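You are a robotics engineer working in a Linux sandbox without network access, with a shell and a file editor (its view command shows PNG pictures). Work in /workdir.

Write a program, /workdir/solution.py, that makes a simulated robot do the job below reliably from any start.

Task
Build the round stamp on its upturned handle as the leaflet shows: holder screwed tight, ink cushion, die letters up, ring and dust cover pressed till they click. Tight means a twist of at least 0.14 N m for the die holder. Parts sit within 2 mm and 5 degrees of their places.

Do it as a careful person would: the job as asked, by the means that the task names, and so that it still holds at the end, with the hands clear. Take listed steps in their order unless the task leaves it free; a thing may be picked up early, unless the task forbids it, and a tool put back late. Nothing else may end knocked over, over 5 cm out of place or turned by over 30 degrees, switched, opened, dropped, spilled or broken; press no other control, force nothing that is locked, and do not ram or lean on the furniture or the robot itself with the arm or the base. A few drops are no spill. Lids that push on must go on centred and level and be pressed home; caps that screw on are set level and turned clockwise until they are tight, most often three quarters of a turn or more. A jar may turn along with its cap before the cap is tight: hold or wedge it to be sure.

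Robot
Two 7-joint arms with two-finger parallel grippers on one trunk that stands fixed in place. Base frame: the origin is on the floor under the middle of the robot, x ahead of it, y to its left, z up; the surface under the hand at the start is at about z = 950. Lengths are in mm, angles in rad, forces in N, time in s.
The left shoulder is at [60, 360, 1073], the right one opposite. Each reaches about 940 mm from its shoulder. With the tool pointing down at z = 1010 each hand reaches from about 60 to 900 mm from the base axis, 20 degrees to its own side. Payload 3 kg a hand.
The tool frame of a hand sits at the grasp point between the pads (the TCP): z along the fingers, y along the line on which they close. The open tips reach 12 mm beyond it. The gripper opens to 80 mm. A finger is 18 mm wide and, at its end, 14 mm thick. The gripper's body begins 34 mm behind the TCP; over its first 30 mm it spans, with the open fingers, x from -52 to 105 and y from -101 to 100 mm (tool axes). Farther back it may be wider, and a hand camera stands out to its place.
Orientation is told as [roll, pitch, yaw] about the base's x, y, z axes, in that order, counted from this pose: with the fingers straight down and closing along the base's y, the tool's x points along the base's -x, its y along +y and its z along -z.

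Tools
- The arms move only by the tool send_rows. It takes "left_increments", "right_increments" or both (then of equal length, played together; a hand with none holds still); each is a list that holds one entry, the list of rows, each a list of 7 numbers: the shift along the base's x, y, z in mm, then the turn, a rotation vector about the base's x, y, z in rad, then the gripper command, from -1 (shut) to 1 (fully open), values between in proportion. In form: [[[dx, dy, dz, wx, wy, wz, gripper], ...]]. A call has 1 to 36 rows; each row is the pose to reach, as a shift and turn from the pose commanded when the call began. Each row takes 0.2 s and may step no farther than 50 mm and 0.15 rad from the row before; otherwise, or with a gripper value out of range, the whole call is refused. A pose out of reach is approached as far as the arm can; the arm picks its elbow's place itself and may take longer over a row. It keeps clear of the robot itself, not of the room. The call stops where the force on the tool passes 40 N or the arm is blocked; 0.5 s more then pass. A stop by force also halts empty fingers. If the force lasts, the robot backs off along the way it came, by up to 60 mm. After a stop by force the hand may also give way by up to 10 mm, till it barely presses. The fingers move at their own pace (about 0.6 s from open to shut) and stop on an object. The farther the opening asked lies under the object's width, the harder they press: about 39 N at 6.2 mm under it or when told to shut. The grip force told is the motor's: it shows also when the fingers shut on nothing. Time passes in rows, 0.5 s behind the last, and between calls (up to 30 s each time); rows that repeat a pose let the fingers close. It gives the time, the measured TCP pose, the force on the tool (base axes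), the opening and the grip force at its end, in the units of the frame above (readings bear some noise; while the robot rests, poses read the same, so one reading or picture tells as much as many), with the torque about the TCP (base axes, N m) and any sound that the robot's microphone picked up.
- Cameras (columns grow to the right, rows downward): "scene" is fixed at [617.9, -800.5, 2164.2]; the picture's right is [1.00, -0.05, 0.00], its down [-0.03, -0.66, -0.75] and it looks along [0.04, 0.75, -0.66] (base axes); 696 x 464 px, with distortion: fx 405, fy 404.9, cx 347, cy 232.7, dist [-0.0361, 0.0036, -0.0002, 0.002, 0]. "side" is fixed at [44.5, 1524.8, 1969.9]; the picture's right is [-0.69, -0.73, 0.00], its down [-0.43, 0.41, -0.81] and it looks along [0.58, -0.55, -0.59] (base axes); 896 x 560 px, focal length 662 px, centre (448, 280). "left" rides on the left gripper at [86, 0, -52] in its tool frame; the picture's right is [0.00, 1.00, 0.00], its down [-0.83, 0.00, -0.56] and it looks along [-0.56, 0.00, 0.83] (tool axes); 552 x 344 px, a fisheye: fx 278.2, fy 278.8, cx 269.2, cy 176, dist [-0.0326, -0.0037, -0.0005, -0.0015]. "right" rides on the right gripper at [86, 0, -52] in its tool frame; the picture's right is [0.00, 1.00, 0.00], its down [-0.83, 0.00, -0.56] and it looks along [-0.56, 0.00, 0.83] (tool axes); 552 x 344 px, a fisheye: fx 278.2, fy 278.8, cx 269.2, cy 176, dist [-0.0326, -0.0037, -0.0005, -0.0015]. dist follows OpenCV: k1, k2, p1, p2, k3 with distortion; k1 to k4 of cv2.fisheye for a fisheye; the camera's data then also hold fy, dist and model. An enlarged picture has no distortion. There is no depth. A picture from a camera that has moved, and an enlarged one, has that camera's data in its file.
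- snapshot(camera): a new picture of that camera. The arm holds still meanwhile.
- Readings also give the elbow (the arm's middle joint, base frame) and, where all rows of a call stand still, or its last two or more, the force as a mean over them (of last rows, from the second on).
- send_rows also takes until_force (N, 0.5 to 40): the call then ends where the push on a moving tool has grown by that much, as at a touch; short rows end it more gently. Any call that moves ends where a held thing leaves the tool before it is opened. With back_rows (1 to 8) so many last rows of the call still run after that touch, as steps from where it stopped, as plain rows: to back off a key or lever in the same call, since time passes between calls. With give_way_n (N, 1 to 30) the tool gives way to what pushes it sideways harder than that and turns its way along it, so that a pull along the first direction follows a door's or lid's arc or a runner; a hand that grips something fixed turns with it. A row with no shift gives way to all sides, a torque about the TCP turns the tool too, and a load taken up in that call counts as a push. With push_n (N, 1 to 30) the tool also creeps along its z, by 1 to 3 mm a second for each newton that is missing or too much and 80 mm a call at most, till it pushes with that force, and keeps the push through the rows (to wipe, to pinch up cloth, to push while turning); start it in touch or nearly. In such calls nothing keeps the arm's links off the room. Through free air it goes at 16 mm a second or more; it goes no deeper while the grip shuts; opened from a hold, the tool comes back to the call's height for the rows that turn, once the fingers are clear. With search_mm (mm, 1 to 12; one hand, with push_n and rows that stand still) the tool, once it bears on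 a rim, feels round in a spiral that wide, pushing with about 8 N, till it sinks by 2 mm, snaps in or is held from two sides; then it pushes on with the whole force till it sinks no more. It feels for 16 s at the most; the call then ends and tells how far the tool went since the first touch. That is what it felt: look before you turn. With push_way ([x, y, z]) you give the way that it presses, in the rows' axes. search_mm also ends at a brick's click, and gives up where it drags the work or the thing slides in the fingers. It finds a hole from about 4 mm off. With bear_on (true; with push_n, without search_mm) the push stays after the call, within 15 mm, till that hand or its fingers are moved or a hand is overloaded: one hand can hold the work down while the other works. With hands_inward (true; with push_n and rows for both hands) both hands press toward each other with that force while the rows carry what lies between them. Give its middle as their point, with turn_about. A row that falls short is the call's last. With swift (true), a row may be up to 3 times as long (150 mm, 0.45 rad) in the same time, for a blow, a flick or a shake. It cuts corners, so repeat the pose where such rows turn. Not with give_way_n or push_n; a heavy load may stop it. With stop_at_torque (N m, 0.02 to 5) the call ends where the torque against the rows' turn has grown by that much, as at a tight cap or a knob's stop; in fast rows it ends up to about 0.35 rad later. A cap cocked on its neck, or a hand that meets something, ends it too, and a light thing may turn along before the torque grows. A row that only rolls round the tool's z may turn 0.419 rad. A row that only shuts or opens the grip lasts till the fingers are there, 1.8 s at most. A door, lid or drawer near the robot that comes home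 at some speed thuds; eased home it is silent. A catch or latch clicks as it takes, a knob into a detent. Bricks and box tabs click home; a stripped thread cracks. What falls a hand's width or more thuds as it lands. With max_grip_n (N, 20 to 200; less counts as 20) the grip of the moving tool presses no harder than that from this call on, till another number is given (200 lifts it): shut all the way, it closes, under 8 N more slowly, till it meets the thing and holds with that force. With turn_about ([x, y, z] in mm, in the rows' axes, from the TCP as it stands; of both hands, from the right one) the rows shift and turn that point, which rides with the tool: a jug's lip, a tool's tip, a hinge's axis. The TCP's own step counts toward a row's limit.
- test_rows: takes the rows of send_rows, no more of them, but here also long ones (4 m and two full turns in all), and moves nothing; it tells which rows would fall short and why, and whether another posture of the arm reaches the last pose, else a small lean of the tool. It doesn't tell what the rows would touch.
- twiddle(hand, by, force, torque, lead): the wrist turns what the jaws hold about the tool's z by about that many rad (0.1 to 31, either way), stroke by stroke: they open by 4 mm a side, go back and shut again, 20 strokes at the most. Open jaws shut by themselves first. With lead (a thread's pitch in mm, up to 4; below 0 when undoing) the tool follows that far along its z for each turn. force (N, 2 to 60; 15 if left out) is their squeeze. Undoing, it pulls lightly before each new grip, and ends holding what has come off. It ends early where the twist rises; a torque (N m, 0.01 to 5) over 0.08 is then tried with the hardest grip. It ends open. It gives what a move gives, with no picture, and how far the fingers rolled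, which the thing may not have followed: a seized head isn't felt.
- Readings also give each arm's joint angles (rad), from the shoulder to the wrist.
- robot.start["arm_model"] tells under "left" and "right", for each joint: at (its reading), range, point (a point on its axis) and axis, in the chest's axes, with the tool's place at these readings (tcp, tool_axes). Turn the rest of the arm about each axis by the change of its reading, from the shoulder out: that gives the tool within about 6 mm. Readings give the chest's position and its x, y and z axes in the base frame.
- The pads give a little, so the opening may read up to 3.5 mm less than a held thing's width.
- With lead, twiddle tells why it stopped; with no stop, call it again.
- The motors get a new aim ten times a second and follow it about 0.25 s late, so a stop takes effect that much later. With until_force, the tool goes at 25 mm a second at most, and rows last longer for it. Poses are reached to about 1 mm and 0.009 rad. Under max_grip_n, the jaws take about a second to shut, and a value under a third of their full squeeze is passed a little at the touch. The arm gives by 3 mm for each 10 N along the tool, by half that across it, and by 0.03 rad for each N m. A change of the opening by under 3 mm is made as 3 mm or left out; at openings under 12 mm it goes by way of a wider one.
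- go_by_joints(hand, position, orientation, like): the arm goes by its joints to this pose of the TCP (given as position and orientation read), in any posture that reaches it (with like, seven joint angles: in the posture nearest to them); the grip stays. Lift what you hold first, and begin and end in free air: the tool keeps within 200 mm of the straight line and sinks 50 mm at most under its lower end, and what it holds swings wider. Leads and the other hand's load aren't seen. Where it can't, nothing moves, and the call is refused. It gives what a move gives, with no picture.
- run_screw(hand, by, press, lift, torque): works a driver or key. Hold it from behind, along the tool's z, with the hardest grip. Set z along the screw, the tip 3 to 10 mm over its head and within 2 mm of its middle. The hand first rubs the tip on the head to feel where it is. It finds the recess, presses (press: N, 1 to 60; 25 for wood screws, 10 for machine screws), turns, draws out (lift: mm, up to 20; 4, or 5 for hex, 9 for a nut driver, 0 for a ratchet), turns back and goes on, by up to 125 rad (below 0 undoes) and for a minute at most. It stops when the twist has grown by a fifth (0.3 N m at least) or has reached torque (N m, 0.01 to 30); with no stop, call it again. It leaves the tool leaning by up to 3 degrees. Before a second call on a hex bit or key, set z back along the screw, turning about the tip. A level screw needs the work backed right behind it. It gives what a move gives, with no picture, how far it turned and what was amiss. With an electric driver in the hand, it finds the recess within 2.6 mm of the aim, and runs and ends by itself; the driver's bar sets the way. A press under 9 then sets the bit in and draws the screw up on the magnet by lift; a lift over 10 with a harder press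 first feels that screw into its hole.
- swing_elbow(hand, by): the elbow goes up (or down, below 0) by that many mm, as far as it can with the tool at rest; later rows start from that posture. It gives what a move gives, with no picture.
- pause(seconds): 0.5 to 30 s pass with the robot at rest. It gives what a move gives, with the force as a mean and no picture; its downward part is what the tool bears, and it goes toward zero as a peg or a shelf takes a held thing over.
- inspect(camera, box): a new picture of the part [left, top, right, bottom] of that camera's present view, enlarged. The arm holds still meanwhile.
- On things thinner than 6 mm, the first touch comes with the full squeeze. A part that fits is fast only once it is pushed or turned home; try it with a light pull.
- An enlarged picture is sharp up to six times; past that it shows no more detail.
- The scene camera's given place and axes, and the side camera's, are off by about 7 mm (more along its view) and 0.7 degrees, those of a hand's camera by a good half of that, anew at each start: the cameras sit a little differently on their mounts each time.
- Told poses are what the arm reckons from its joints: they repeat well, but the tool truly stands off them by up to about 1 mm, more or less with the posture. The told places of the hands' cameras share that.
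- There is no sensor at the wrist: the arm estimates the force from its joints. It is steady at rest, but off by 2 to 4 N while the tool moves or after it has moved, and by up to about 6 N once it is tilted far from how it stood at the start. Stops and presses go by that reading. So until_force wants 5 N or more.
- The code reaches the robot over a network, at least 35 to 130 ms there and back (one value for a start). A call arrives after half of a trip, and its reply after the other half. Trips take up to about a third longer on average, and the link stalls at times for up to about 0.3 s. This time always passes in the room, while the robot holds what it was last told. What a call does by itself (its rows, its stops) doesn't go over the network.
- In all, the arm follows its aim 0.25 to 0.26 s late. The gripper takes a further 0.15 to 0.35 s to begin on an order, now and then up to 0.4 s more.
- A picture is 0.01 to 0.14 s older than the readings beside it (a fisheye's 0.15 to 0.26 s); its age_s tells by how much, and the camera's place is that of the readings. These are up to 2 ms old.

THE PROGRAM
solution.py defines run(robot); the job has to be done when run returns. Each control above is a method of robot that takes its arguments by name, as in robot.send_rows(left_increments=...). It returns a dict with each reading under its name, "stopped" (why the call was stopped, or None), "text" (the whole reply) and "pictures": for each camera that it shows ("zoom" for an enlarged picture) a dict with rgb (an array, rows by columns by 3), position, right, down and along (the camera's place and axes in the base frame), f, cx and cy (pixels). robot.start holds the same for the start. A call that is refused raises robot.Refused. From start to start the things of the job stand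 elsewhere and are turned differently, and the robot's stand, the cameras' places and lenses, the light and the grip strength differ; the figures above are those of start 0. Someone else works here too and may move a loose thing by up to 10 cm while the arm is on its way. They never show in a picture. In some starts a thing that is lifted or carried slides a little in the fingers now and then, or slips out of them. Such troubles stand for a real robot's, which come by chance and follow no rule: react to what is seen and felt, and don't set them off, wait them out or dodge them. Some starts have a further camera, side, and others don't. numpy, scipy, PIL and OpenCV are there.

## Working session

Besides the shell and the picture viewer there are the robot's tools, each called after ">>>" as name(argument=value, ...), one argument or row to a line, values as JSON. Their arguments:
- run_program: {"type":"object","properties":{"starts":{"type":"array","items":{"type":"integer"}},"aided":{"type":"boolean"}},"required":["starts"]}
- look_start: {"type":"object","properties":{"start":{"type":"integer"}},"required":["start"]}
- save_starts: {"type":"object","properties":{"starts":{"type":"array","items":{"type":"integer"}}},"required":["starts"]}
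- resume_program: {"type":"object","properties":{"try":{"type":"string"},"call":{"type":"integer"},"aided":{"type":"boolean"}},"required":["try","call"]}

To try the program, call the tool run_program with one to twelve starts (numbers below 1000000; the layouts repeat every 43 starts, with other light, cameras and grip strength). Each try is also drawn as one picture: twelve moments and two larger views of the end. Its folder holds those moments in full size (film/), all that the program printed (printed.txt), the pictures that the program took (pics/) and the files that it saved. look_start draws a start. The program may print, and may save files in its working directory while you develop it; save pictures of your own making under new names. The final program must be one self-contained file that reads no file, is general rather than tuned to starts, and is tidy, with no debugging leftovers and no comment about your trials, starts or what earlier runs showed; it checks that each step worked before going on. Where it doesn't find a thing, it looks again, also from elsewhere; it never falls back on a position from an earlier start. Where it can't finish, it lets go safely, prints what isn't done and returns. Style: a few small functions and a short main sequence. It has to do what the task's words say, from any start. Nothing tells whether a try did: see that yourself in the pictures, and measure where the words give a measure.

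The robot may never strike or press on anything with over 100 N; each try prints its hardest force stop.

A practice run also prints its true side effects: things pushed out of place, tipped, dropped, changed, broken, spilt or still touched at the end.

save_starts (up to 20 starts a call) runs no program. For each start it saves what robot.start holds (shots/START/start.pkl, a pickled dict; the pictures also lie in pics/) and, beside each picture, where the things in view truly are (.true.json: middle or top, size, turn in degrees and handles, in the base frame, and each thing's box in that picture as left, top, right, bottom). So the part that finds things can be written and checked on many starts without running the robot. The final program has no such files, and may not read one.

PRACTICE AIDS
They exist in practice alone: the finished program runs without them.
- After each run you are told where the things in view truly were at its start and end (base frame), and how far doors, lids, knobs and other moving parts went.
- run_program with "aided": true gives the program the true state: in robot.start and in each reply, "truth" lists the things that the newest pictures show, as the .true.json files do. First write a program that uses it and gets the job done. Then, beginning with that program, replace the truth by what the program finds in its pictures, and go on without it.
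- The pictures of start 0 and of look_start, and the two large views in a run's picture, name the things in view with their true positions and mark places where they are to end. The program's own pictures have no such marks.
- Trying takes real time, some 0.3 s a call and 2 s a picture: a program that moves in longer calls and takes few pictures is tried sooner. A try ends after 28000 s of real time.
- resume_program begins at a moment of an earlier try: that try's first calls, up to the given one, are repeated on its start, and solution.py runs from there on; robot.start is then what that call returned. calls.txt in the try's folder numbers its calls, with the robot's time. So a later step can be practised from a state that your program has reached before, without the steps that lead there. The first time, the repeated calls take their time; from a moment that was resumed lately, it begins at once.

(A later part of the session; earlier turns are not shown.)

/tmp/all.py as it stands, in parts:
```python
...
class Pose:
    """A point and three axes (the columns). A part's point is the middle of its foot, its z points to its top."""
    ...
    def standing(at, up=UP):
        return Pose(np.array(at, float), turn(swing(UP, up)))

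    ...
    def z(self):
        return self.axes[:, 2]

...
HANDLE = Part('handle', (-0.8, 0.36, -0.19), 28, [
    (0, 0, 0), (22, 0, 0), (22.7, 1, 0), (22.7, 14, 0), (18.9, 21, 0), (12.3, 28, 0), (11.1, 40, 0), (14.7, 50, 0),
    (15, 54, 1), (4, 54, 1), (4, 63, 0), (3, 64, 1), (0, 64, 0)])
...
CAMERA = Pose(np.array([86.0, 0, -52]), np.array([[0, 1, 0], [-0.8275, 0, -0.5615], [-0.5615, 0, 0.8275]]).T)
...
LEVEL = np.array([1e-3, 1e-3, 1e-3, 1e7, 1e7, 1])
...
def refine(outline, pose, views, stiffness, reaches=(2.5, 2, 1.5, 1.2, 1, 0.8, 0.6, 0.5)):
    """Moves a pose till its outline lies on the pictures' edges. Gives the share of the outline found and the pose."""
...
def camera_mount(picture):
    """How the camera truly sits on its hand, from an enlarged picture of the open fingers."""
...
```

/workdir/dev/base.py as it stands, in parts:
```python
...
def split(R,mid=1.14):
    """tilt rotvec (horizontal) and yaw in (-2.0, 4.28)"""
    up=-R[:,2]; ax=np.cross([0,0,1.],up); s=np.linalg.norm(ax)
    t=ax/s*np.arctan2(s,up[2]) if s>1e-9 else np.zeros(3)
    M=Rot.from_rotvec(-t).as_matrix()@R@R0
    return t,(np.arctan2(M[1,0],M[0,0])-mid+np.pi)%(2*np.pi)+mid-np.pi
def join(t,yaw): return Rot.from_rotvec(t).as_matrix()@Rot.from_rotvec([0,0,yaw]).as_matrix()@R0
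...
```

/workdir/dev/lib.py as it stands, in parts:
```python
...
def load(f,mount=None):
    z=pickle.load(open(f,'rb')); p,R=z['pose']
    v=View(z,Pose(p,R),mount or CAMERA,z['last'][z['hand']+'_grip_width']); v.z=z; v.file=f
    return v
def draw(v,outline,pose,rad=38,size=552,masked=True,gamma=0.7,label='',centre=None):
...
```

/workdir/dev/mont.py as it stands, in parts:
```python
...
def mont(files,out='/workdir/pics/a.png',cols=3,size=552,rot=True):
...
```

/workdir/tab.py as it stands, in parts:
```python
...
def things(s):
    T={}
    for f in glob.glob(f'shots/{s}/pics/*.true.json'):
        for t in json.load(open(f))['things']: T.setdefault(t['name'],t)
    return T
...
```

View /workdir/start0/pics/000_scene.png

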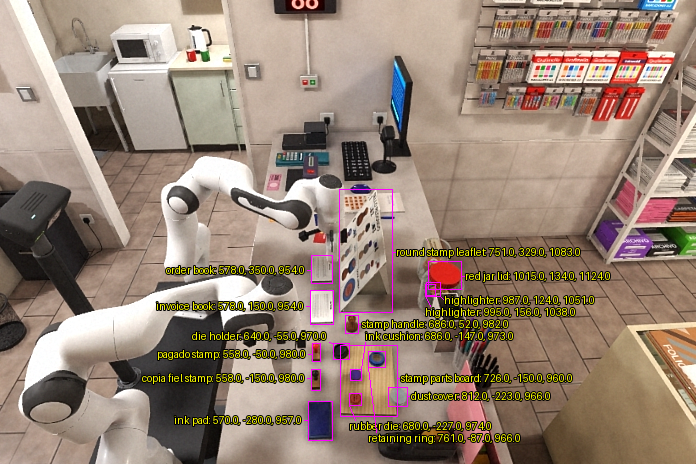

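```bash
cd /workdir && cat dev/t5.py dev/t6.py dev/t7.py dev/t3.py dev/t4.py tab.py dev/mont.py; cat dev/base.py; ls runs/024_start2 runs/024_start2/pics | head -60; cat runs/024_start2/printed.txt
```

```text
from lib import *
def tilts(): return [UP]+[cylindrical(np.sin(t),np.cos(t),a) for t,n in((0.3,10),) for a in np.arange(n)*2*np.pi/n]
ST={n:[] for n in NM}
for run in sorted(glob.glob('runs/024_start*')):
    S=survey(run); T=things(int(run.split('start')[1]))
    for n,part in NM.items():
        c=np.array(T[n]['centre']); vs=[v for v in S['mid'] if v.shows(c+level_grid(25,25)).all()]
        sh=level_grid(4,1); C=[]
        for up in tilts():
            g=Pose.standing(c-up*part.height/2,up); e=sum(edge_match(part.outline,g,v,sh,2) for v in vs)/len(vs); C.append((e.max(),g+sh[e.argmax()]))
        e0=C[0][0]; C.sort(key=lambda c:-c[0])
        sc,p=refine(part.outline,C[0][1],vs,FREE,(3,2.5,2,1.5,1.5,1))
        print(run[5:],n.ljust(15),len(vs),'level',round(e0,2),'best',round(C[0][0],2),'fit',round(sc,2),p([0,0,part.height/2])-c,T[n]['tilt'],np.degrees(angle(p.z,UP)).round(1))
        for v in vs:
            P=p(part.faces(p.inverse()(v.eye))); col=np.median(sample(v.log,v.project(P)[:,None])[:,0],0); ref=np.median(v.log.reshape(-1,3),0)
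            ST[n].append(np.r_[col,col-ref])
for n in ST:
    a=np.array(ST[n]); 
    for nm,b in(('abs',a[:,:3]),('rel',a[:,3:])):
        f=np.c_[b.mean(1),b[:,0]-b[:,1],b[:,2]-b[:,1]]; print(n.ljust(15),nm,f.mean(0),f.std(0),f.min(0),f.max(0))
from lib import *
for run in sorted(glob.glob('runs/024_start*')):
    S=survey(run); T=things(int(run.split('start')[1])); st=[S['wide'][i:i+4] for i in range(0,16,4)]; t=time.time()
    for n,part in NM.items():
        c=np.array(T[n]['centre'])
        R=sorted((r for vs in st for r in sightings(part,vs,(950,960,970))),key=lambda r:-r[0])
        good=[r for r in R if length((r[1].at-c)[:2])<20]; bad=[r for r in R if length((r[1].at-c)[:2])>=20]
        print(run[5:],n.ljust(15),'good',round(good[0][0],2) if good else None,good[0][1]([0,0,part.height/2])-c if good else None,'bad',round(bad[0][0],2),bad[0][1].at)
    print(time.time()-t)
from lib import *
ims=[]
for run in sorted(glob.glob('runs/024_start*')):
    S=survey(run); T=things(int(run.split('start')[1])); st=[S['wide'][i:i+4] for i in range(0,16,4)]; t=time.time()
    P=map_edges(st); print(run,len(P),time.time()-t); np.save(run+'/cloud.npy',P); ims.append(topmap(P,T))
mont(ims[:4],cols=2,size=950,rot=False); mont(ims[4:],out='pics/b.png',cols=2,size=950,rot=False)
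from lib import *
NM={'rubber_die':DIE,'ink_cushion':CUSHION,'die_holder':HOLDER,'retaining_ring':RING,'dust_cover':COVER,'stamp_handle':HANDLE}
z=pickle.load(open('runs/020_start1/001_padsL.pkl','rb')); s,m=camera_mount(z)
v=View(z,Pose.standing([0,0,0]),m,0); v.z=z
ims=[draw(v,pad_outline,CAMERA,rad=62,masked=False)]
def tilts(): return [UP]+[cylindrical(np.sin(t),np.cos(t),a) for t,n in((0.17,6),(0.34,12)) for a in np.arange(n)*2*np.pi/n]
for run in sorted(glob.glob('runs/020_start*')+glob.glob('runs/019_start*')):
    s,m=camera_mount(pickle.load(open(sorted(glob.glob(run+'/*_pads.pkl'))[0],'rb')))
    for n,part in NM.items():
        for f in glob.glob(f'{run}/???_{n}.pkl'):
            v=load(f,m); t=v.z['truth'][n.replace('_',' ')]; c=np.array(t['centre']); t0=time.time()
            sh=level_grid(10,1); C=[]
            for up in tilts():
                g=Pose.standing(c-up*part.height/2+[3,-2,1],up); e=edge_match(part.outline,g,v,sh,1); C.append((e.max(),g+sh[e.argmax()]))
            C.sort(key=lambda c:-c[0])
            R=[refine(part.outline,g,[v],FREE) for e,g in C[:3]]; sc,p=max(R,key=lambda r:r[0])
            print(run[5:],n.ljust(15),round(C[0][0],2),np.round([r[0] for r in R],2),p([0,0,part.height/2])-c,t['tilt'],np.degrees(angle(p.z,UP)).round(1),round(time.time()-t0,2))
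            if t['tilt']>5 or n=='dust_cover': ims.append(draw(v,part.outline,p,size=380,label=run[5:]))
mont(ims[:20],cols=5,size=380,rot=False)
from lib import *
z=pickle.load(open('runs/020_start1/001_padsL.pkl','rb'))
view = View(z, Pose.standing([0, 0, 0]), CAMERA, 0)
for depth in np.arange(-18,18.1,1.5):
    shifts=(level_grid(10,0.7)+UP*depth)@CAMERA.axes.T; e=edge_match(pad_outline,CAMERA,view,shifts,1); print(depth,e.max().round(2),shifts[e.argmax()]@CAMERA.axes)
ims=[]
for run in('019_start0','020_start14','020_start5'):
    s,m=camera_mount(pickle.load(open(sorted(glob.glob(f'runs/{run}/*_pads.pkl'))[0],'rb')))
    v=load(glob.glob(f'runs/{run}/???_stamp_handle.pkl')[0],m); t=v.z['truth']['stamp handle']; g=Pose.standing([*t['centre'][:2],950])
    for st in(FREE,LEVEL):
        sc,p=refine(HANDLE.outline,g,[v],st); print(run,sc,p([0,0,54])-g([0,0,54]),np.degrees(p.z[:2]))
    ims.append(draw(v,HANDLE.outline,p,size=640,rad=36))
mont(ims,size=640,rot=False)
import json,pickle,glob,os
def things(s):
    T={}
    for f in glob.glob(f'shots/{s}/pics/*.true.json'):
        for t in json.load(open(f))['things']: T.setdefault(t['name'],t)
    return T
if __name__=='__main__':
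  for s in range(48):
    if not os.path.exists(f'shots/{s}'): continue
    T=things(s); S=pickle.load(open(f'shots/{s}/start.pkl','rb'))
    print(s,'L',S['left_position'],'R',S['right_position'],'side' in S['pictures'], S['pictures']['scene']['position'], S['pictures']['scene']['f'],S['pictures']['right']['f'],S['pictures']['right']['rgb'].shape, S['chest position'])
    for n in ['stamp parts board','stamp handle','die holder','ink cushion','rubber die','retaining ring','dust cover','round stamp leaflet']:
        t=T.get(n)
        print('   ',n.ljust(20),t and (t['centre'],t['size'],t['yaw'],t['tilt'],t['foot_top_z']))
import sys,glob,cv2,numpy as np
def mont(files,out='/workdir/pics/a.png',cols=3,size=552,rot=True):
    ims=[]
    for f in files:
        im=cv2.imread(f) if isinstance(f,str) else f
        if rot: im=cv2.rotate(im,cv2.ROTATE_180)
        k=size/max(im.shape[:2]); im=cv2.resize(im,None,fx=k,fy=k,interpolation=cv2.INTER_AREA if k<1 else cv2.INTER_CUBIC)
        if isinstance(f,str): cv2.putText(im,'/'.join(f.split('/')[-2:])[:-4][-44:],(4,16),0,0.5,(0,255,255),1)
        ims.append(im)
    H=max(i.shape[0] for i in ims)
    ims=[cv2.copyMakeBorder(i,0,H-i.shape[0],0,size-i.shape[1],0) for i in ims]
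    cols=min(cols,len(ims))
    while len(ims)%cols: ims.append(np.zeros_like(ims[0]))
    cv2.imwrite(out,np.vstack([np.hstack(ims[i:i+cols]) for i in range(0,len(ims),cols)]))
if __name__=='__main__':
    mont(sys.argv[3:],cols=int(sys.argv[1]),size=int(sys.argv[2]))
import numpy as np, cv2, os, pickle, time
from scipy.spatial.transform import Rotation as Rot
R0=np.diag([-1.,1.,-1.])
def split(R,mid=1.14):
    """tilt rotvec (horizontal) and yaw in (-2.0, 4.28)"""
    up=-R[:,2]; ax=np.cross([0,0,1.],up); s=np.linalg.norm(ax)
    t=ax/s*np.arctan2(s,up[2]) if s>1e-9 else np.zeros(3)
    M=Rot.from_rotvec(-t).as_matrix()@R@R0
    return t,(np.arctan2(M[1,0],M[0,0])-mid+np.pi)%(2*np.pi)+mid-np.pi
def join(t,yaw): return Rot.from_rotvec(t).as_matrix()@Rot.from_rotvec([0,0,yaw]).as_matrix()@R0
class Rig:
    def __init__(s,robot):
        s.r=robot; s.last=robot.start; s.truth={}; s.n=0
        s.note(robot.start)
        s.g={h:(1.0 if s.last[h+'_finger_force']<5 else -1) for h in('left','right')}
    def note(s,rep):
        if 'left_position' in rep: s.last=rep
        tr=rep.get('truth')
        if tr:
            for t in tr: s.truth[t['name']]=t
        return rep
    def pose(s,h):
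        return np.array(s.last[h+'_position'],float), Rot.from_euler('xyz',s.last[h+'_orientation']).as_matrix()@R0
    def move(s,h,p=None,R=None,g=None,step=45,astep=0.13,hold=0,check=True,fine=False,**kw):
        p0,Ra=s.pose(h)
        p=p0 if p is None else np.array(p,float); R=Ra if R is None else R
        if g is not None: s.g[h]=g
        mid=1.14 if h=='right' else -1.14
        (t0,y0),(t1,y1)=split(Ra,mid),split(R,mid); d=p-p0
        n=max(1,int(np.ceil(max(np.linalg.norm(d)/step,np.hypot(np.linalg.norm(t1-t0),y1-y0)/astep))))
        if abs(y1-y0)>2.6:
            s.move(h,(p0+p)/2,join((t0+t1)/2,(y0+y1)/2),step=step,astep=astep); return s.move(h,p,R,step=step,astep=astep,hold=hold,fine=fine)
        rows=[[*(d*f),*Rot.from_matrix(join(t0+(t1-t0)*f,y0+(y1-y0)*f)@Ra.T).as_rotvec(),s.g[h]] for f in np.arange(1,n+1)/n]
        rows+= [rows[-1]]*hold
        rep=s.rows(h,rows,**kw)
        if check and not kw:
            q,Q=s.pose(h)
            if np.linalg.norm(q-p)>8 or Rot.from_matrix(Q@R.T).magnitude()>0.06: raise RuntimeError('short '+rep['text'])
        if fine: rep=s.move(h,p,R,hold=1)
        return rep
    def rows(s,h,rows,**kw):
        return s.note(s.r.send_rows(**{h+'_increments':[[[float(x) for x in r] for r in rows]]},**kw))
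    def cam(s,h):
        p,R=s.pose(h)
        return dict(f=278.2,fy=278.8,cx=269.2,cy=176.,dist=[-0.0326,-0.0037,-0.0005,-0.0015],model='fisheye',position=p+R@[86,0,-52],right=R@[0,1,0],down=R@[-.8275,0,-.5615],along=R@[-.5615,0,.8275])
    def save(s,z,h,name):
        z=dict(z); z['pose']=s.pose(h); z['hand']=h; z['last']={k:v for k,v in s.last.items() if k not in('pictures',)}; z['truth']=dict(s.truth)
        s.n+=1
        name=f'{s.n:03d}_{name}'.replace(' ','_')
        pickle.dump(z,open(name+'.pkl','wb')); cv2.imwrite(name+'.png',z['rgb'][...,::-1])
        return z
    def snap(s,h,name):
        return s.save(s.note(s.r.snapshot(camera=h))['pictures'][h],h,name)
    def look(s,h,pt,rad,name):
        c=s.cam(h)
        u,v=project(c,pt); half=max(46,278*rad/np.linalg.norm(np.array(pt)-c['position']))
        rep=s.note(s.r.inspect(camera=h,box=[max(0,int(u-half)),max(0,int(v-half)),min(552,int(u+half)),min(344,int(v+half))]))
        return s.save(rep['pictures']['zoom'],h,name)
    def brief(s,rep,h):
        extra=[l for l in rep['text'].split('\n') if not l.startswith(('left_','right_','chest','head','t:','left joints','right joints'))]
        return f"t={rep['t']} p={rep[h+'_position']} o={rep[h+'_orientation']} F={rep[h+'_ft_force']} T={rep[h+'_torque']} w={rep[h+'_grip_width']} ff={rep[h+'_finger_force']} stop={rep['stopped']} {extra}"
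def project(c,P):
    d=np.array(P,float)-c['position']; x,y,z=d@c['right'],d@c['down'],d@c['along']
    if c.get('model')=='fisheye':
        r=np.hypot(x,y); th=np.arctan2(r,z); k=c['dist']
        t=th*(1+k[0]*th**2+k[1]*th**4+k[2]*th**6+k[3]*th**8)
        return c['cx']+c['f']*t*x/r, c['cy']+c['fy']*t*y/r
    return c['cx']+c['f']*x/z,c['cy']+c.get('fy',c['f'])*y/z
def ori(yaw=0,pitch=0,roll=0):
    return Rot.from_euler('xyz',[roll,pitch,yaw]).as_matrix()@R0
runs/024_start2:
calls.txt
cloud.npy
film
film.png
pics
printed.txt
solution.py
survey.pkl

runs/024_start2/pics:
000_left.json
000_left.png
000_right.json
000_right.png
000_scene.json
000_scene.png
000_side.json
000_side.png
008_zoom.json
008_zoom.png
009_zoom.json
009_zoom.png
010_zoom.json
010_zoom.png
012_zoom.json
012_zoom.png
014_zoom.json
014_zoom.png
016_zoom.json
016_zoom.png
019_zoom.json
019_zoom.png
020_zoom.json
020_zoom.png
022_zoom.json
022_zoom.png
024_zoom.json
024_zoom.png
026_zoom.json
026_zoom.png
030_zoom.json
030_zoom.png
031_zoom.json
031_zoom.png
032_zoom.json
032_zoom.png
035_zoom.json
035_zoom.png
037_zoom.json
037_zoom.png
039_zoom.json
039_zoom.png
041_zoom.json
041_zoom.png
042_zoom.json
042_zoom.png
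045_zoom.json
045_zoom.png
047_zoom.json
```

```bash
cd /workdir && cat > dev/t8.py <<'EOF'
from lib import *
for s in range(43):
    T=things(s)
    print(str(s).rjust(2),' '.join(f"{n.split()[-1][:3]}({T[n]['centre'][0]:.0f},{T[n]['centre'][1]:.0f},{T[n]['tilt']:.0f})" if n in T else '-' for n in ['stamp handle','die holder','ink cushion','rubber die','retaining ring','dust cover','round stamp leaflet','ink pad']), T['round stamp leaflet']['yaw'])
print(things(0).keys())
for n,t in things(0).items(): print(n,t.get('centre'),t.get('size'),t.get('yaw'),t.get('foot_top_z'))
S=pickle.load(open('shots/0/start.pkl','rb')); print(S['arm_model']['right'])
EOF
python3 dev/t8.py
```

```text
 0 han(686,52,0) hol(640,-55,17) cus(686,-147,0) die(680,-227,0) rin(761,-87,0) cov(812,-223,17) lea(751,329,0) pad(570,-280,0) -92.0Traceback (most recent call last):
  File "/workdir/dev/t8.py", line 4, in <module>
    print(str(s).rjust(2),' '.join(f"{n.split()[-1][:3]}({T[n]['centre'][0]:.0f},{T[n]['centre'][1]:.0f},{T[n]['tilt']:.0f})" if n in T else '-' for n in ['stamp handle','die holder','ink cushion','rubber die','retaining ring','dust cover','round stamp leaflet','ink pad']), T['round stamp leaflet']['yaw'])
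                                                                                                                                                                                                                                                                                   ~^^^^^^^^^^^^^^^^^^^^^^^
KeyError: 'round stamp leaflet'
```

View /workdir/pics/a.png

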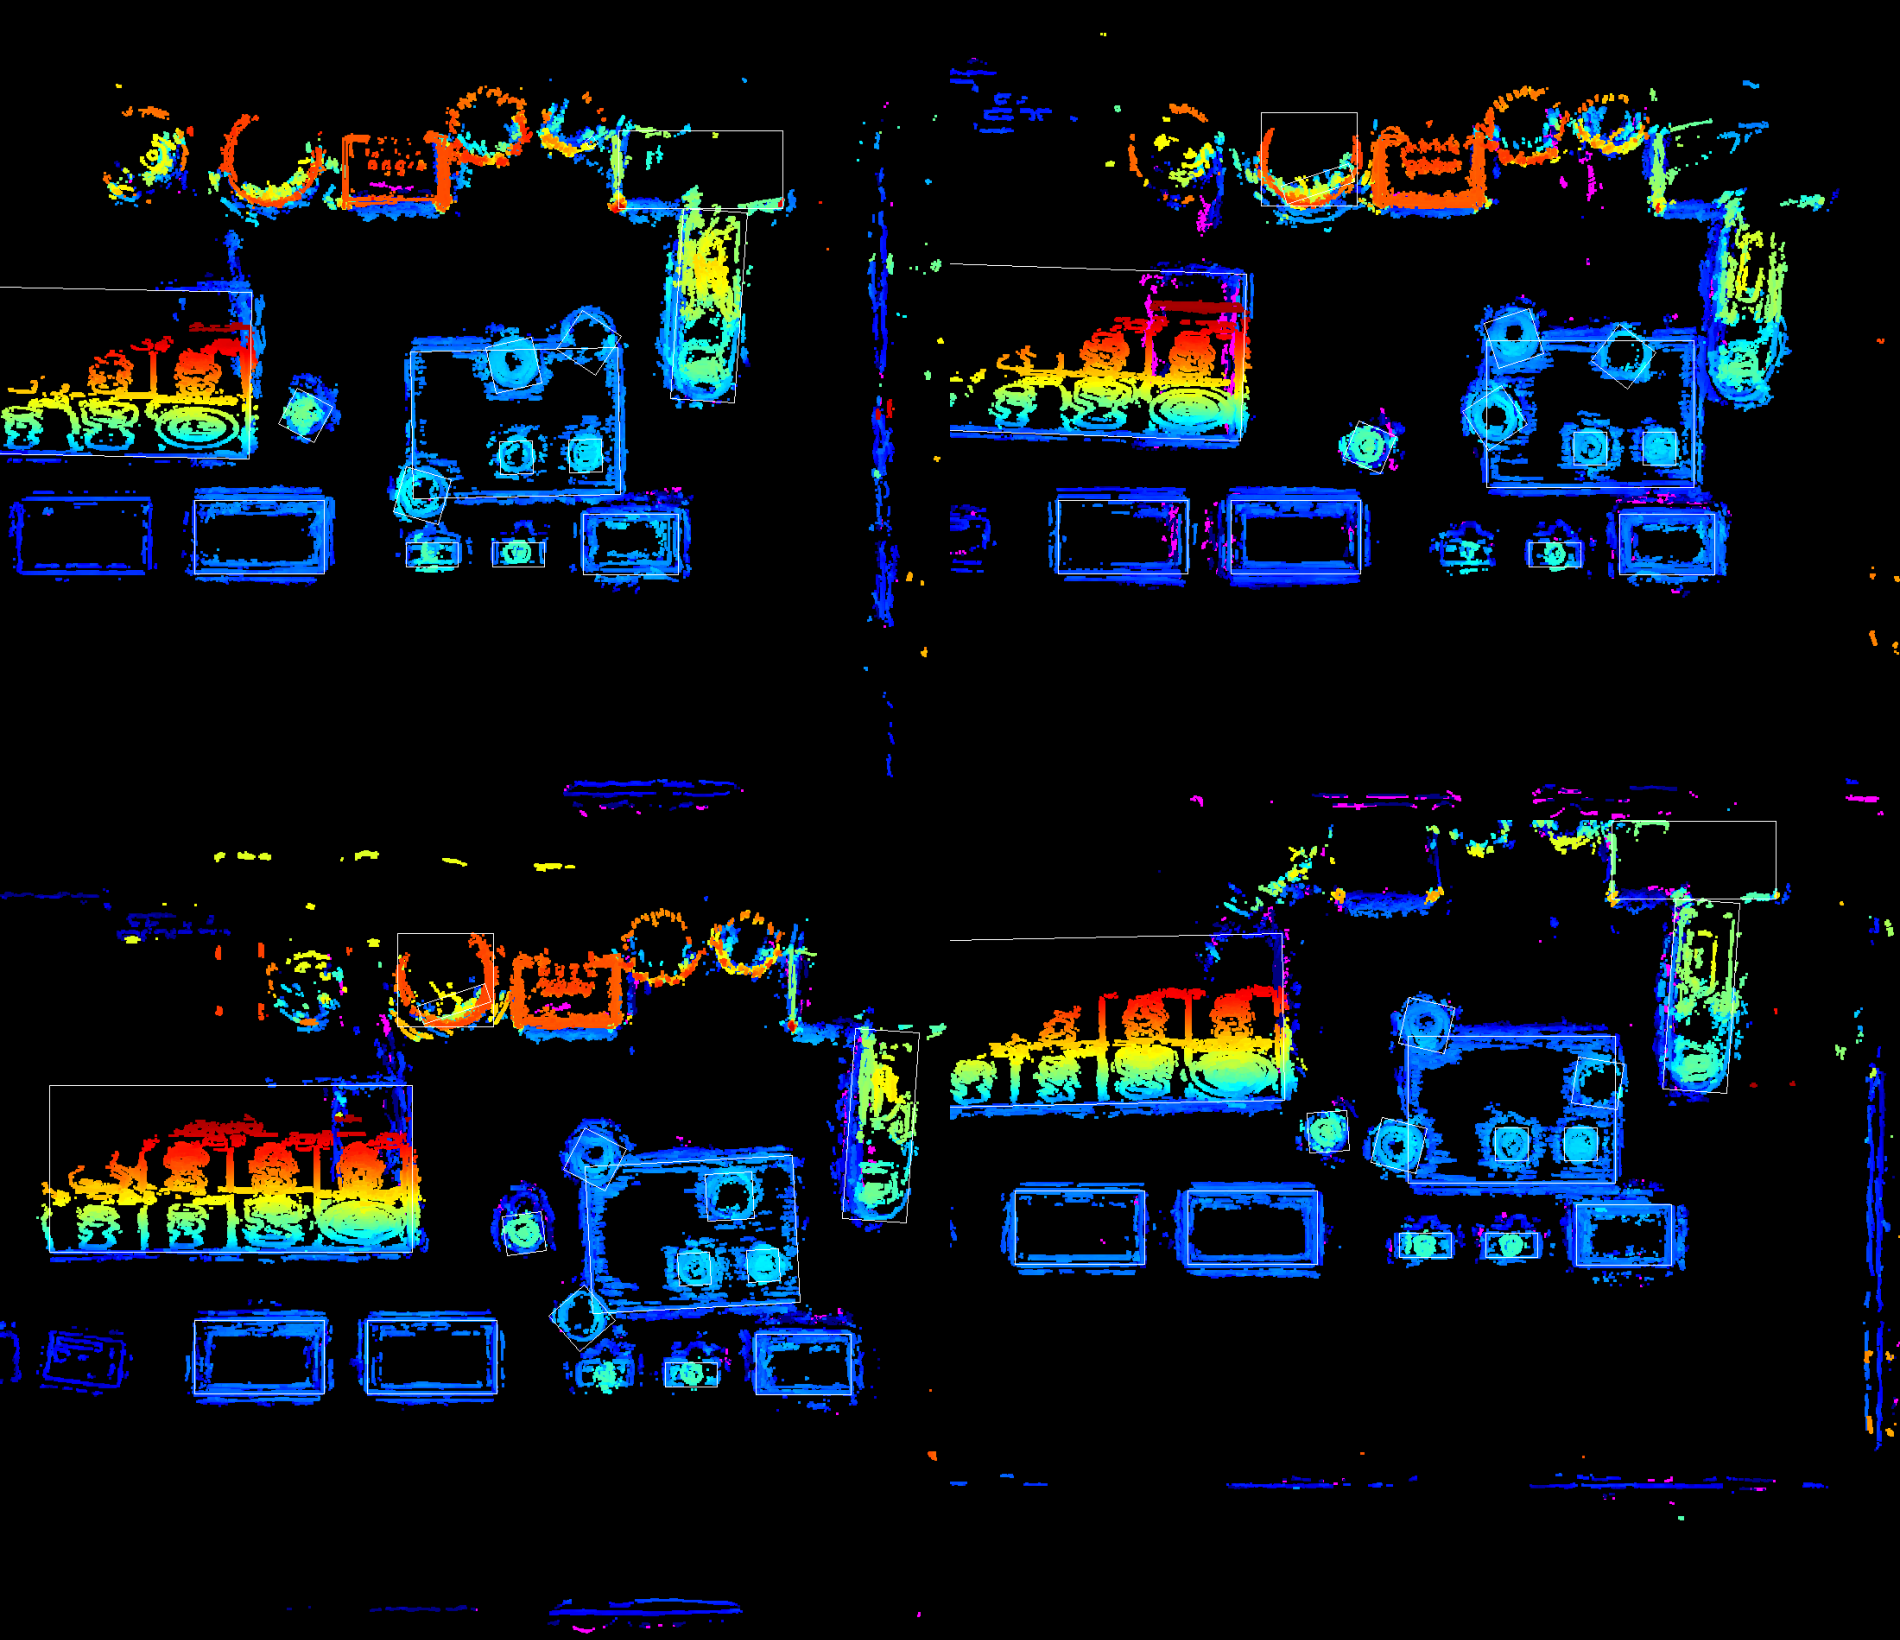

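```bash
cd /workdir && sed -i "s/, T\['round stamp leaflet'\]\['yaw'\])/)/" dev/t8.py && python3 dev/t8.py
```

```text
 0 han(686,52,0) hol(640,-55,17) cus(686,-147,0) die(680,-227,0) rin(761,-87,0) cov(812,-223,17) lea(751,329,0) pad(570,-280,0)
 1 han(577,231,0) hol(634,132,15) cus(586,-8,0) die(597,-87,0) rin(713,-120,13) cov(542,102,15) - pad(470,-130,0)
 2 han(582,164,0) hol(616,19,0) cus(581,-91,0) die(581,-171,0) rin(708,-3,20) cov(687,-130,0) lea(693,520,0) pad(470,-180,0)
 3 han(676,225,0) hol(570,87,16) cus(625,0,0) die(625,-80,0) rin(736,-91,0) cov(659,126,17) - pad(520,-130,0)
 4 han(600,113,0) hol(545,-3,0) cus(579,-120,0) die(586,-199,0) rin(705,-71,18) cov(663,-212,0) lea(680,374,0) pad(470,-230,0)
 5 han(574,124,0) hol(615,33,0) cus(580,-56,0) die(573,-135,0) rin(708,38,16) cov(709,-107,16) lea(675,487,0) pad(470,-180,0)
 6 han(660,110,0) hol(675,15,0) cus(635,-88,0) die(626,-168,0) rin(757,-49,0) cov(743,-211,13) lea(770,383,0) pad(520,-230,0)
 7 han(700,265,0) hol(688,102,0) cus(689,22,0) die(689,-58,0) rin(758,134,0) cov(774,17,0) - pad(570,-80,0)
 8 han(629,213,0) hol(592,131,15) cus(581,-2,0) die(574,-81,0) rin(677,106,0) cov(653,-116,0) lea(680,507,0) pad(470,-130,0)
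 9 han(718,211,0) hol(753,-9,0) cus(675,0,0) die(675,-80,0) rin(803,99,16) cov(742,-112,0) lea(778,569,0) pad(570,-130,0)
10 han(722,220,0) hol(666,130,15) cus(675,0,0) die(675,-80,0) rin(758,63,0) cov(807,-12,17) - pad(570,-130,0)
11 han(723,136,0) hol(800,-78,0) cus(683,-105,0) die(676,-184,0) rin(803,-230,12) cov(797,-153,0) lea(779,423,0) pad(570,-230,0)
12 han(732,124,0) hol(769,33,14) cus(696,-108,0) die(704,-188,0) rin(797,-154,0) cov(656,9,14) lea(774,387,0) pad(570,-230,0)
13 han(686,187,0) hol(669,53,0) cus(625,-39,0) die(619,-119,0) rin(749,67,14) cov(738,-43,0) lea(744,459,0) pad(520,-180,0)
14 han(626,121,0) hol(571,13,16) cus(625,-100,0) die(625,-180,0) rin(753,-113,19) cov(713,27,17) lea(733,428,0) pad(520,-230,0)
15 han(673,125,0) hol(567,34,0) cus(645,-118,0) die(649,-197,0) rin(761,-10,17) cov(758,-221,18) lea(720,467,0) pad(520,-230,0)
16 han(619,296,0) hol(526,161,0) cus(570,52,0) die(572,-28,0) rin(677,55,0) cov(703,-32,17) lea(669,570,0) pad(470,-80,0)
17 han(582,56,0) hol(523,-23,0) cus(590,-128,0) die(578,-207,0) rin(707,-17,16) cov(697,-175,0) lea(703,390,0) pad(470,-280,0)
18 han(718,117,0) hol(664,9,0) cus(699,-103,0) die(695,-183,0) rin(762,-26,0) cov(794,-208,0) lea(765,409,0) pad(570,-230,0)
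19 han(610,165,0) hol(667,84,16) cus(581,-54,0) die(588,-134,0) rin(589,22,0) cov(702,-37,0) lea(665,454,0) pad(470,-180,0)
20 han(625,225,0) hol(618,140,17) cus(658,46,0) die(646,-33,0) rin(761,156,18) cov(761,63,0) lea(731,523,0) pad(520,-80,0)
21 han(621,43,0) hol(523,-24,14) cus(580,-154,0) die(584,-234,0) rin(707,-39,13) cov(664,-195,0) lea(696,383,0) pad(470,-280,0)
22 han(696,68,0) hol(622,-29,13) cus(685,-154,0) die(687,-234,0) rin(803,-34,13) cov(813,-175,20) lea(775,376,0) pad(570,-280,0)
23 han(625,96,0) hol(614,-19,15) cus(575,-150,0) die(575,-230,0) rin(660,-176,0) cov(666,-254,0) lea(678,362,0) pad(470,-280,0)
24 han(624,267,0) hol(713,147,19) cus(649,16,0) die(657,-64,0) rin(758,29,0) cov(756,-74,0) - pad(520,-80,0)
25 han(721,244,0) hol(721,96,0) cus(689,-25,0) die(703,-104,0) rin(638,64,0) cov(797,-1,0) lea(757,500,0) pad(570,-130,0)
26 han(676,230,0) hol(684,126,15) cus(671,-4,0) die(669,-84,0) rin(803,83,17) cov(807,-107,13) lea(769,494,0) pad(570,-130,0)
27 han(739,212,0) hol(723,130,15) cus(725,0,0) die(725,-80,0) rin(862,98,14) cov(795,-100,0) lea(868,474,0) pad(620,-130,0)
28 han(588,71,0) hol(539,-59,0) cus(570,-155,0) die(569,-235,0) rin(698,-118,19) cov(688,-28,12) lea(682,343,0) pad(470,-280,0)
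29 han(663,236,0) hol(696,108,0) cus(691,28,0) die(686,-52,0) rin(790,107,0) cov(800,-92,14) lea(787,540,0) pad(570,-130,0)
30 han(600,164,0) hol(710,-156,14) cus(584,-20,0) die(575,-100,0) rin(714,72,16) cov(691,-33,0) lea(678,434,0) pad(470,-180,0)
31 han(733,239,0) hol(653,176,18) cus(675,50,0) die(675,-30,0) rin(796,103,0) cov(750,-14,0) - pad(570,-80,0)
32 han(624,258,0) hol(581,161,0) cus(590,62,0) die(592,-18,0) rin(682,139,0) cov(697,-61,14) lea(660,524,0) pad(470,-80,0)
33 han(669,231,0) hol(643,121,0) cus(675,50,0) die(675,-30,0) rin(800,171,12) cov(788,-34,0) lea(784,520,0) pad(570,-80,0)
34 han(687,253,0) hol(640,133,0) cus(676,66,0) die(683,-14,0) rin(786,161,0) cov(812,34,16) lea(766,551,0) pad(570,-80,0)
35 han(632,177,0) hol(608,78,17) cus(632,-50,0) die(632,-130,0) rin(764,63,12) cov(760,-95,20) lea(762,511,0) pad(520,-180,0)
36 han(677,145,0) hol(605,71,19) cus(624,-55,0) die(621,-135,0) rin(737,-9,0) cov(753,-150,16) lea(720,522,0) pad(520,-180,0)
37 han(589,132,0) hol(583,17,0) cus(585,-83,0) die(584,-163,0) rin(665,-11,0) cov(692,-133,0) lea(670,393,0) pad(470,-230,0)
38 han(643,223,0) hol(657,109,0) cus(663,12,0) die(650,-67,0) rin(757,-31,0) cov(738,-130,17) lea(754,519,0) pad(520,-130,0)
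39 han(686,190,0) hol(686,99,0) cus(690,-13,0) die(690,-93,0) rin(772,-6,0) cov(757,-89,0) lea(747,465,0) pad(570,-130,0)
40 han(682,165,0) hol(747,-180,15) cus(627,-42,0) die(623,-122,0) rin(703,30,0) cov(575,84,10) lea(717,440,0) pad(520,-180,0)
41 han(665,156,0) hol(626,83,0) cus(651,-76,0) die(661,-155,0) rin(759,53,13) cov(756,-131,0) lea(722,459,0) pad(520,-180,0)
42 han(613,291,0) hol(706,26,19) cus(575,50,0) die(575,-30,0) rin(540,124,0) cov(713,-45,14) lea(666,584,0) pad(470,-80,0)
dict_keys(['stamp handle', 'ink cushion', 'rubber die', 'die holder', 'retaining ring', 'dust cover', 'copia fiel stamp', 'round stamp leaflet', 'invoice book', 'ink pad', 'pagado stamp', 'order book', 'stamp parts board', 'highlighter', 'red jar lid'])
stamp handle [686.0, 52.0, 982.0] [46.0, 46.0, 64.0] -61.0 [950.0, 1014.0]
ink cushion [686.0, -147.0, 973.0] [38.0, 38.0, 7.0] -94.0 [970.0, 977.0]
rubber die [680.0, -227.0, 974.0] [38.0, 38.0, 9.0] -94.0 [970.0, 979.0]
die holder [640.0, -55.0, 970.0] [54.0, 54.0, 24.0] 42.0 [947.0, 993.0]
retaining ring [761.0, -87.0, 966.0] [54.0, 54.0, 15.0] -136.0 [959.0, 974.0]
dust cover [812.0, -223.0, 966.0] [54.0, 54.0, 18.0] 42.0 [947.0, 986.0]
copia fiel stamp [558.0, -150.0, 980.0] [60.0, 28.0, 60.0] -90.0 [950.0, 1010.0]
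round stamp leaflet [751.0, 329.0, 1083.0] [420.0, 193.0, 265.0] -92.0 [950.0, 1215.0]
invoice book [578.0, 150.0, 954.0] [150.0, 85.0, 8.0] -90.0 [950.0, 958.0]
ink pad [570.0, -280.0, 957.0] [110.0, 70.0, 15.0] -90.0 [950.0, 965.0]
pagado stamp [558.0, -50.0, 980.0] [60.0, 28.0, 60.0] -90.0 [950.0, 1010.0]
order book [578.0, 350.0, 954.0] [150.0, 85.0, 8.0] -90.0 [950.0, 958.0]
stamp parts board [726.0, -150.0, 960.0] [240.0, 170.0, 20.0] -94.0 [950.0, 970.0]
highlighter [987.0, 124.0, 1051.0] [22.0, 82.0, 13.0] 19.0 [1045.0, 1058.0]
red jar lid [1015.0, 134.0, 1124.0] [111.0, 108.0, 24.0] -90.0 [1112.0, 1136.0]
{'at': [0.16546, -0.32009, 0.15848, 2.07432, 0.05114, 1.38352, 0.30561], 'range': [[-2.86234, 2.86234], [-1.72788, 1.72788], [-2.86234, 2.86234], [0.10472, 3.03687], [-2.86234, 2.86234], [-0.57596, 3.12414], [-3.64774, 2.07694]], 'point': [[60.0, -360.0, 0.0], [60.0, -360.0, 0.0], [-38.1, -376.4, 299.9], [36.0, -350.8, 325.6], [409.1, -228.4, 335.2], [409.1, -228.4, 335.2], [493.0, -201.8, 228.2]], 'axis': [[0.0, 0.0, 1.0], [-0.1647, 0.9864, 0.0], [-0.3104, -0.0518, 0.9492], [-0.3103, 0.9494, -0.0496], [0.9368, 0.2965, -0.1859], [-0.3016, 0.9534, 0.0005], [0.0001, 0.0006, -1.0]], 'slides': [False, False, False, False, False, False, False], 'tcp': [493.0, -201.7, 128.2], 'tool_axes': [[-1.0, -0.0008, -0.0001], [-0.0008, 1.0, 0.0006], [0.0001, 0.0006, -1.0]]}
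```

```bash
cd /workdir && cat > dev/t9.py <<'EOF'
from lib import *
ims=[]
for f in sorted(glob.glob('runs/0[12]*_start*/*handle*.pkl')):
    run=os.path.dirname(f); pads=sorted(glob.glob(f'{run}/*_pads.pkl'))
    m=camera_mount(pickle.load(open(pads[0],'rb')))[1] if pads else CAMERA+[4.3,-1,-3.8]
    v=load(f,m)
    if v.z['hand']!='right' or 'stamp handle' not in v.z['truth'] or v.f<400: continue
    t=v.z['truth']['stamp handle']; g=Pose.standing([*t['centre'][:2],950])
    sc,p=refine(HANDLE.outline,g,[v],LEVEL); sc2,p2=refine(HANDLE.outline,g,[v],np.array([1e-3,1e-3,1e4,1e7,1e7,1]))
    print(f,round(sc,2),p.at-g.at,round(sc2,2),p2.at-g.at,v.eye-g.at)
    ims.append(draw(v,HANDLE.outline,p2,size=480,rad=38))
mont(ims[:8],cols=4,size=480,rot=False)
EOF
python3 dev/t9.py; ls runs/016_start37 runs/010_start37
```

```text
runs/010_start37/017_stamp_handle_grip.pkl 0.81 [ 0.3  -0.19  1.25] 0.66 [ 1.3  -0.15  0.  ] [-90.12  -1.31 120.05]
runs/010_start37/018_stamp_handle_hand.pkl 0.0 [0. 0. 0.] 0.0 [0. 0. 0.] [-91.47  -2.2  237.77]
runs/019_start0/024_stamp_handle.pkl 0.79 [-0.36  0.88  0.41] 0.81 [-0.37  1.63  0.  ] [   3.72 -154.41  145.12]
runs/020_start1/024_far_stamp_handle.pkl 0.74 [-1.98  4.4  -5.51] 0.7 [ 0.37 -2.13 -0.  ] [ 151.94 -432.32  410.04]
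runs/020_start11/024_far_stamp_handle.pkl 0.7 [-2.83  0.15 -3.02] 0.67 [-2.79 -2.65 -0.  ] [   0.94 -335.34  406.51]
runs/020_start14/024_far_stamp_handle.pkl 0.52 [-0.92  8.53 -6.36] 0.68 [ 0.55  4.1  -0.  ] [  99.49 -318.55  405.27]
runs/020_start14/030_stamp_handle.pkl 0.74 [-0.4   0.11  0.08] 0.74 [-0.4   0.22  0.  ] [   2.79 -146.78  143.69]
runs/020_start3/024_far_stamp_handle.pkl 0.77 [ 2.2   3.71 -1.9 ] 0.76 [ 2.43  1.44 -0.  ] [  46.36 -422.22  401.07]
runs/020_start5/024_far_stamp_handle.pkl 0.47 [ -4.33  14.74 -13.21] 0.44 [ 0.47  4.46 -0.  ] [ 155.3  -326.    411.46]
runs/020_start5/030_stamp_handle.pkl 0.78 [0.13 0.28 0.58] 0.77 [0.14 1.24 0.  ] [  -3.3  -153.    144.05]
runs/020_start8/024_far_stamp_handle.pkl 0.73 [-0.93  2.73 -5.28] 0.7 [ 0.53 -3.35 -0.  ] [  96.13 -415.85  404.23]
runs/023_start37/008_stamp_handle.pkl 0.78 [ 0.23 -0.    1.53] 0.73 [0.24 1.09 0.  ] [   0.53 -110.31  192.62]
runs/023_start37/009_stamp_handle.pkl 0.78 [0.49 0.03 1.37] 0.71 [0.47 1.3  0.  ] [   1.89 -133.75  172.61]
runs/023_start37/010_stamp_handle.pkl 0.8 [0.63 0.29 1.37] 0.69 [1.35 1.61 0.  ] [ -74.03 -127.83  152.68]
runs/023_start37/011_stamp_handle.pkl 0.82 [-1.17 -0.02  2.32] 0.6 [2.06 0.47 0.  ] [-149.82  -20.27  141.86]
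runs/023_start37/012_stamp_handle.pkl 0.8 [0.29 0.15 0.73] 0.77 [0.74 0.46 0.  ] [-99.99 -61.78 192.08]
runs/023_start37/013_stamp_handle.pkl 0.8 [-0.09 -0.24  1.68] 0.7 [1.54 0.5  0.  ] [-133.26  -61.7   163.31]
runs/023_start37/014_stamp_handle.pkl 0.79 [-0.03  0.26  1.16] 0.75 [-0.69  0.66  0.  ] [ 89.43 -58.93 193.25]
runs/023_start37/015_stamp_handle.pkl 0.81 [-0.23 -0.51  1.76] 0.71 [2.22 2.1  0.  ] [-121.44 -125.49  132.72]
runs/023_start37/016_stamp_handle.pkl 0.81 [-0.65 -1.11  1.73] 0.63 [2.29 2.08 0.  ] [-124.95 -129.13  113.23]
runs/010_start37:
001_die_holder_grip.pkl
001_die_holder_grip.png
002_die_holder_hand.pkl
002_die_holder_hand.png
003_die_holder_side.pkl
003_die_holder_side.png
004_die_holder_under.pkl
004_die_holder_under.png
005_ink_cushion_grip.pkl
005_ink_cushion_grip.png
006_ink_cushion_hand.pkl
006_ink_cushion_hand.png
007_ink_cushion_side.pkl
007_ink_cushion_side.png
008_ink_cushion_under.pkl
008_ink_cushion_under.png
009_rubber_die_grip.pkl
009_rubber_die_grip.png
010_rubber_die_hand.pkl
010_rubber_die_hand.png
011_rubber_die_side.pkl
011_rubber_die_side.png
012_rubber_die_under.pkl
012_rubber_die_under.png
013_dust_cover_grip.pkl
013_dust_cover_grip.png
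014_dust_cover_hand.pkl
014_dust_cover_hand.png
015_dust_cover_side.pkl
015_dust_cover_side.png
016_dust_cover_under.pkl
016_dust_cover_under.png
017_stamp_handle_grip.pkl
017_stamp_handle_grip.png
018_stamp_handle_hand.pkl
018_stamp_handle_hand.png
019_stamp_handle_side.pkl
019_stamp_handle_side.png
020_stamp_handle_under.pkl
020_stamp_handle_under.png
021_end.pkl
021_end.png
calls.txt
film
film.png
pics
printed.txt
solution.py

runs/016_start37:
001_top.pkl
001_top.png
002_ink_cushion_above.pkl
002_ink_cushion_above.png
003_ink_cushion_grip.pkl
003_ink_cushion_grip.png
004_ink_cushion_hand.pkl
004_ink_cushion_hand.png
005_ink_cushion_over.pkl
005_ink_cushion_over.png
006_ink_cushion_near.pkl
006_ink_cushion_near.png
007_ink_cushion_touch.pkl
007_ink_cushion_touch.png
008_ink_cushion_open.pkl
008_ink_cushion_open.png
009_ink_cushion_done.pkl
009_ink_cushion_done.png
010_rubber_die_above.pkl
010_rubber_die_above.png
011_rubber_die_grip.pkl
011_rubber_die_grip.png
012_rubber_die_hand.pkl
012_rubber_die_hand.png
013_rubber_die_over.pkl
013_rubber_die_over.png
014_rubber_die_near.pkl
014_rubber_die_near.png
015_rubber_die_touch.pkl
015_rubber_die_touch.png
016_rubber_die_open.pkl
016_rubber_die_open.png
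017_rubber_die_done.pkl
017_rubber_die_done.png
018_retaining_ring_above.pkl
018_retaining_ring_above.png
019_retaining_ring_grip.pkl
019_retaining_ring_grip.png
020_retaining_ring_hand.pkl
020_retaining_ring_hand.png
021_retaining_ring_over.pkl
021_retaining_ring_over.png
022_retaining_ring_near.pkl
022_retaining_ring_near.png
023_retaining_ring_down.pkl
023_retaining_ring_down.png
024_retaining_ring_down.pkl
024_retaining_ring_down.png
025_retaining_ring_down.pkl
025_retaining_ring_down.png
026_retaining_ring_down.pkl
026_retaining_ring_down.png
027_retaining_ring_down.pkl
027_retaining_ring_down.png
028_retaining_ring_down.pkl
028_retaining_ring_down.png
029_retaining_ring_down.pkl
029_retaining_ring_down.png
030_retaining_ring_down.pkl
030_retaining_ring_down.png
031_retaining_ring_down.pkl
031_retaining_ring_down.png
032_retaining_ring_down.pkl
032_retaining_ring_down.png
033_retaining_ring_down.pkl
033_retaining_ring_down.png
034_retaining_ring_push.pkl
034_retaining_ring_push.png
035_retaining_ring_open.pkl
035_retaining_ring_open.png
036_retaining_ring_done.pkl
036_retaining_ring_done.png
037_dust_cover_above.pkl
037_dust_cover_above.png
038_dust_cover_grip.pkl
038_dust_cover_grip.png
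039_dust_cover_hand.pkl
039_dust_cover_hand.png
040_dust_cover_over.pkl
040_dust_cover_over.png
041_dust_cover_near.pkl
041_dust_cover_near.png
042_dust_cover_down.pkl
042_dust_cover_down.png
043_dust_cover_down.pkl
043_dust_cover_down.png
044_dust_cover_down.pkl
044_dust_cover_down.png
045_dust_cover_down.pkl
045_dust_cover_down.png
046_dust_cover_down.pkl
046_dust_cover_down.png
047_dust_cover_down.pkl
047_dust_cover_down.png
048_dust_cover_down.pkl
048_dust_cover_down.png
049_dust_cover_down.pkl
049_dust_cover_down.png
050_dust_cover_push.pkl
050_dust_cover_push.png
051_dust_cover_open.pkl
051_dust_cover_open.png
052_dust_cover_done.pkl
052_dust_cover_done.png
calls.txt
film
film.png
pics
printed.txt
solution.py
```

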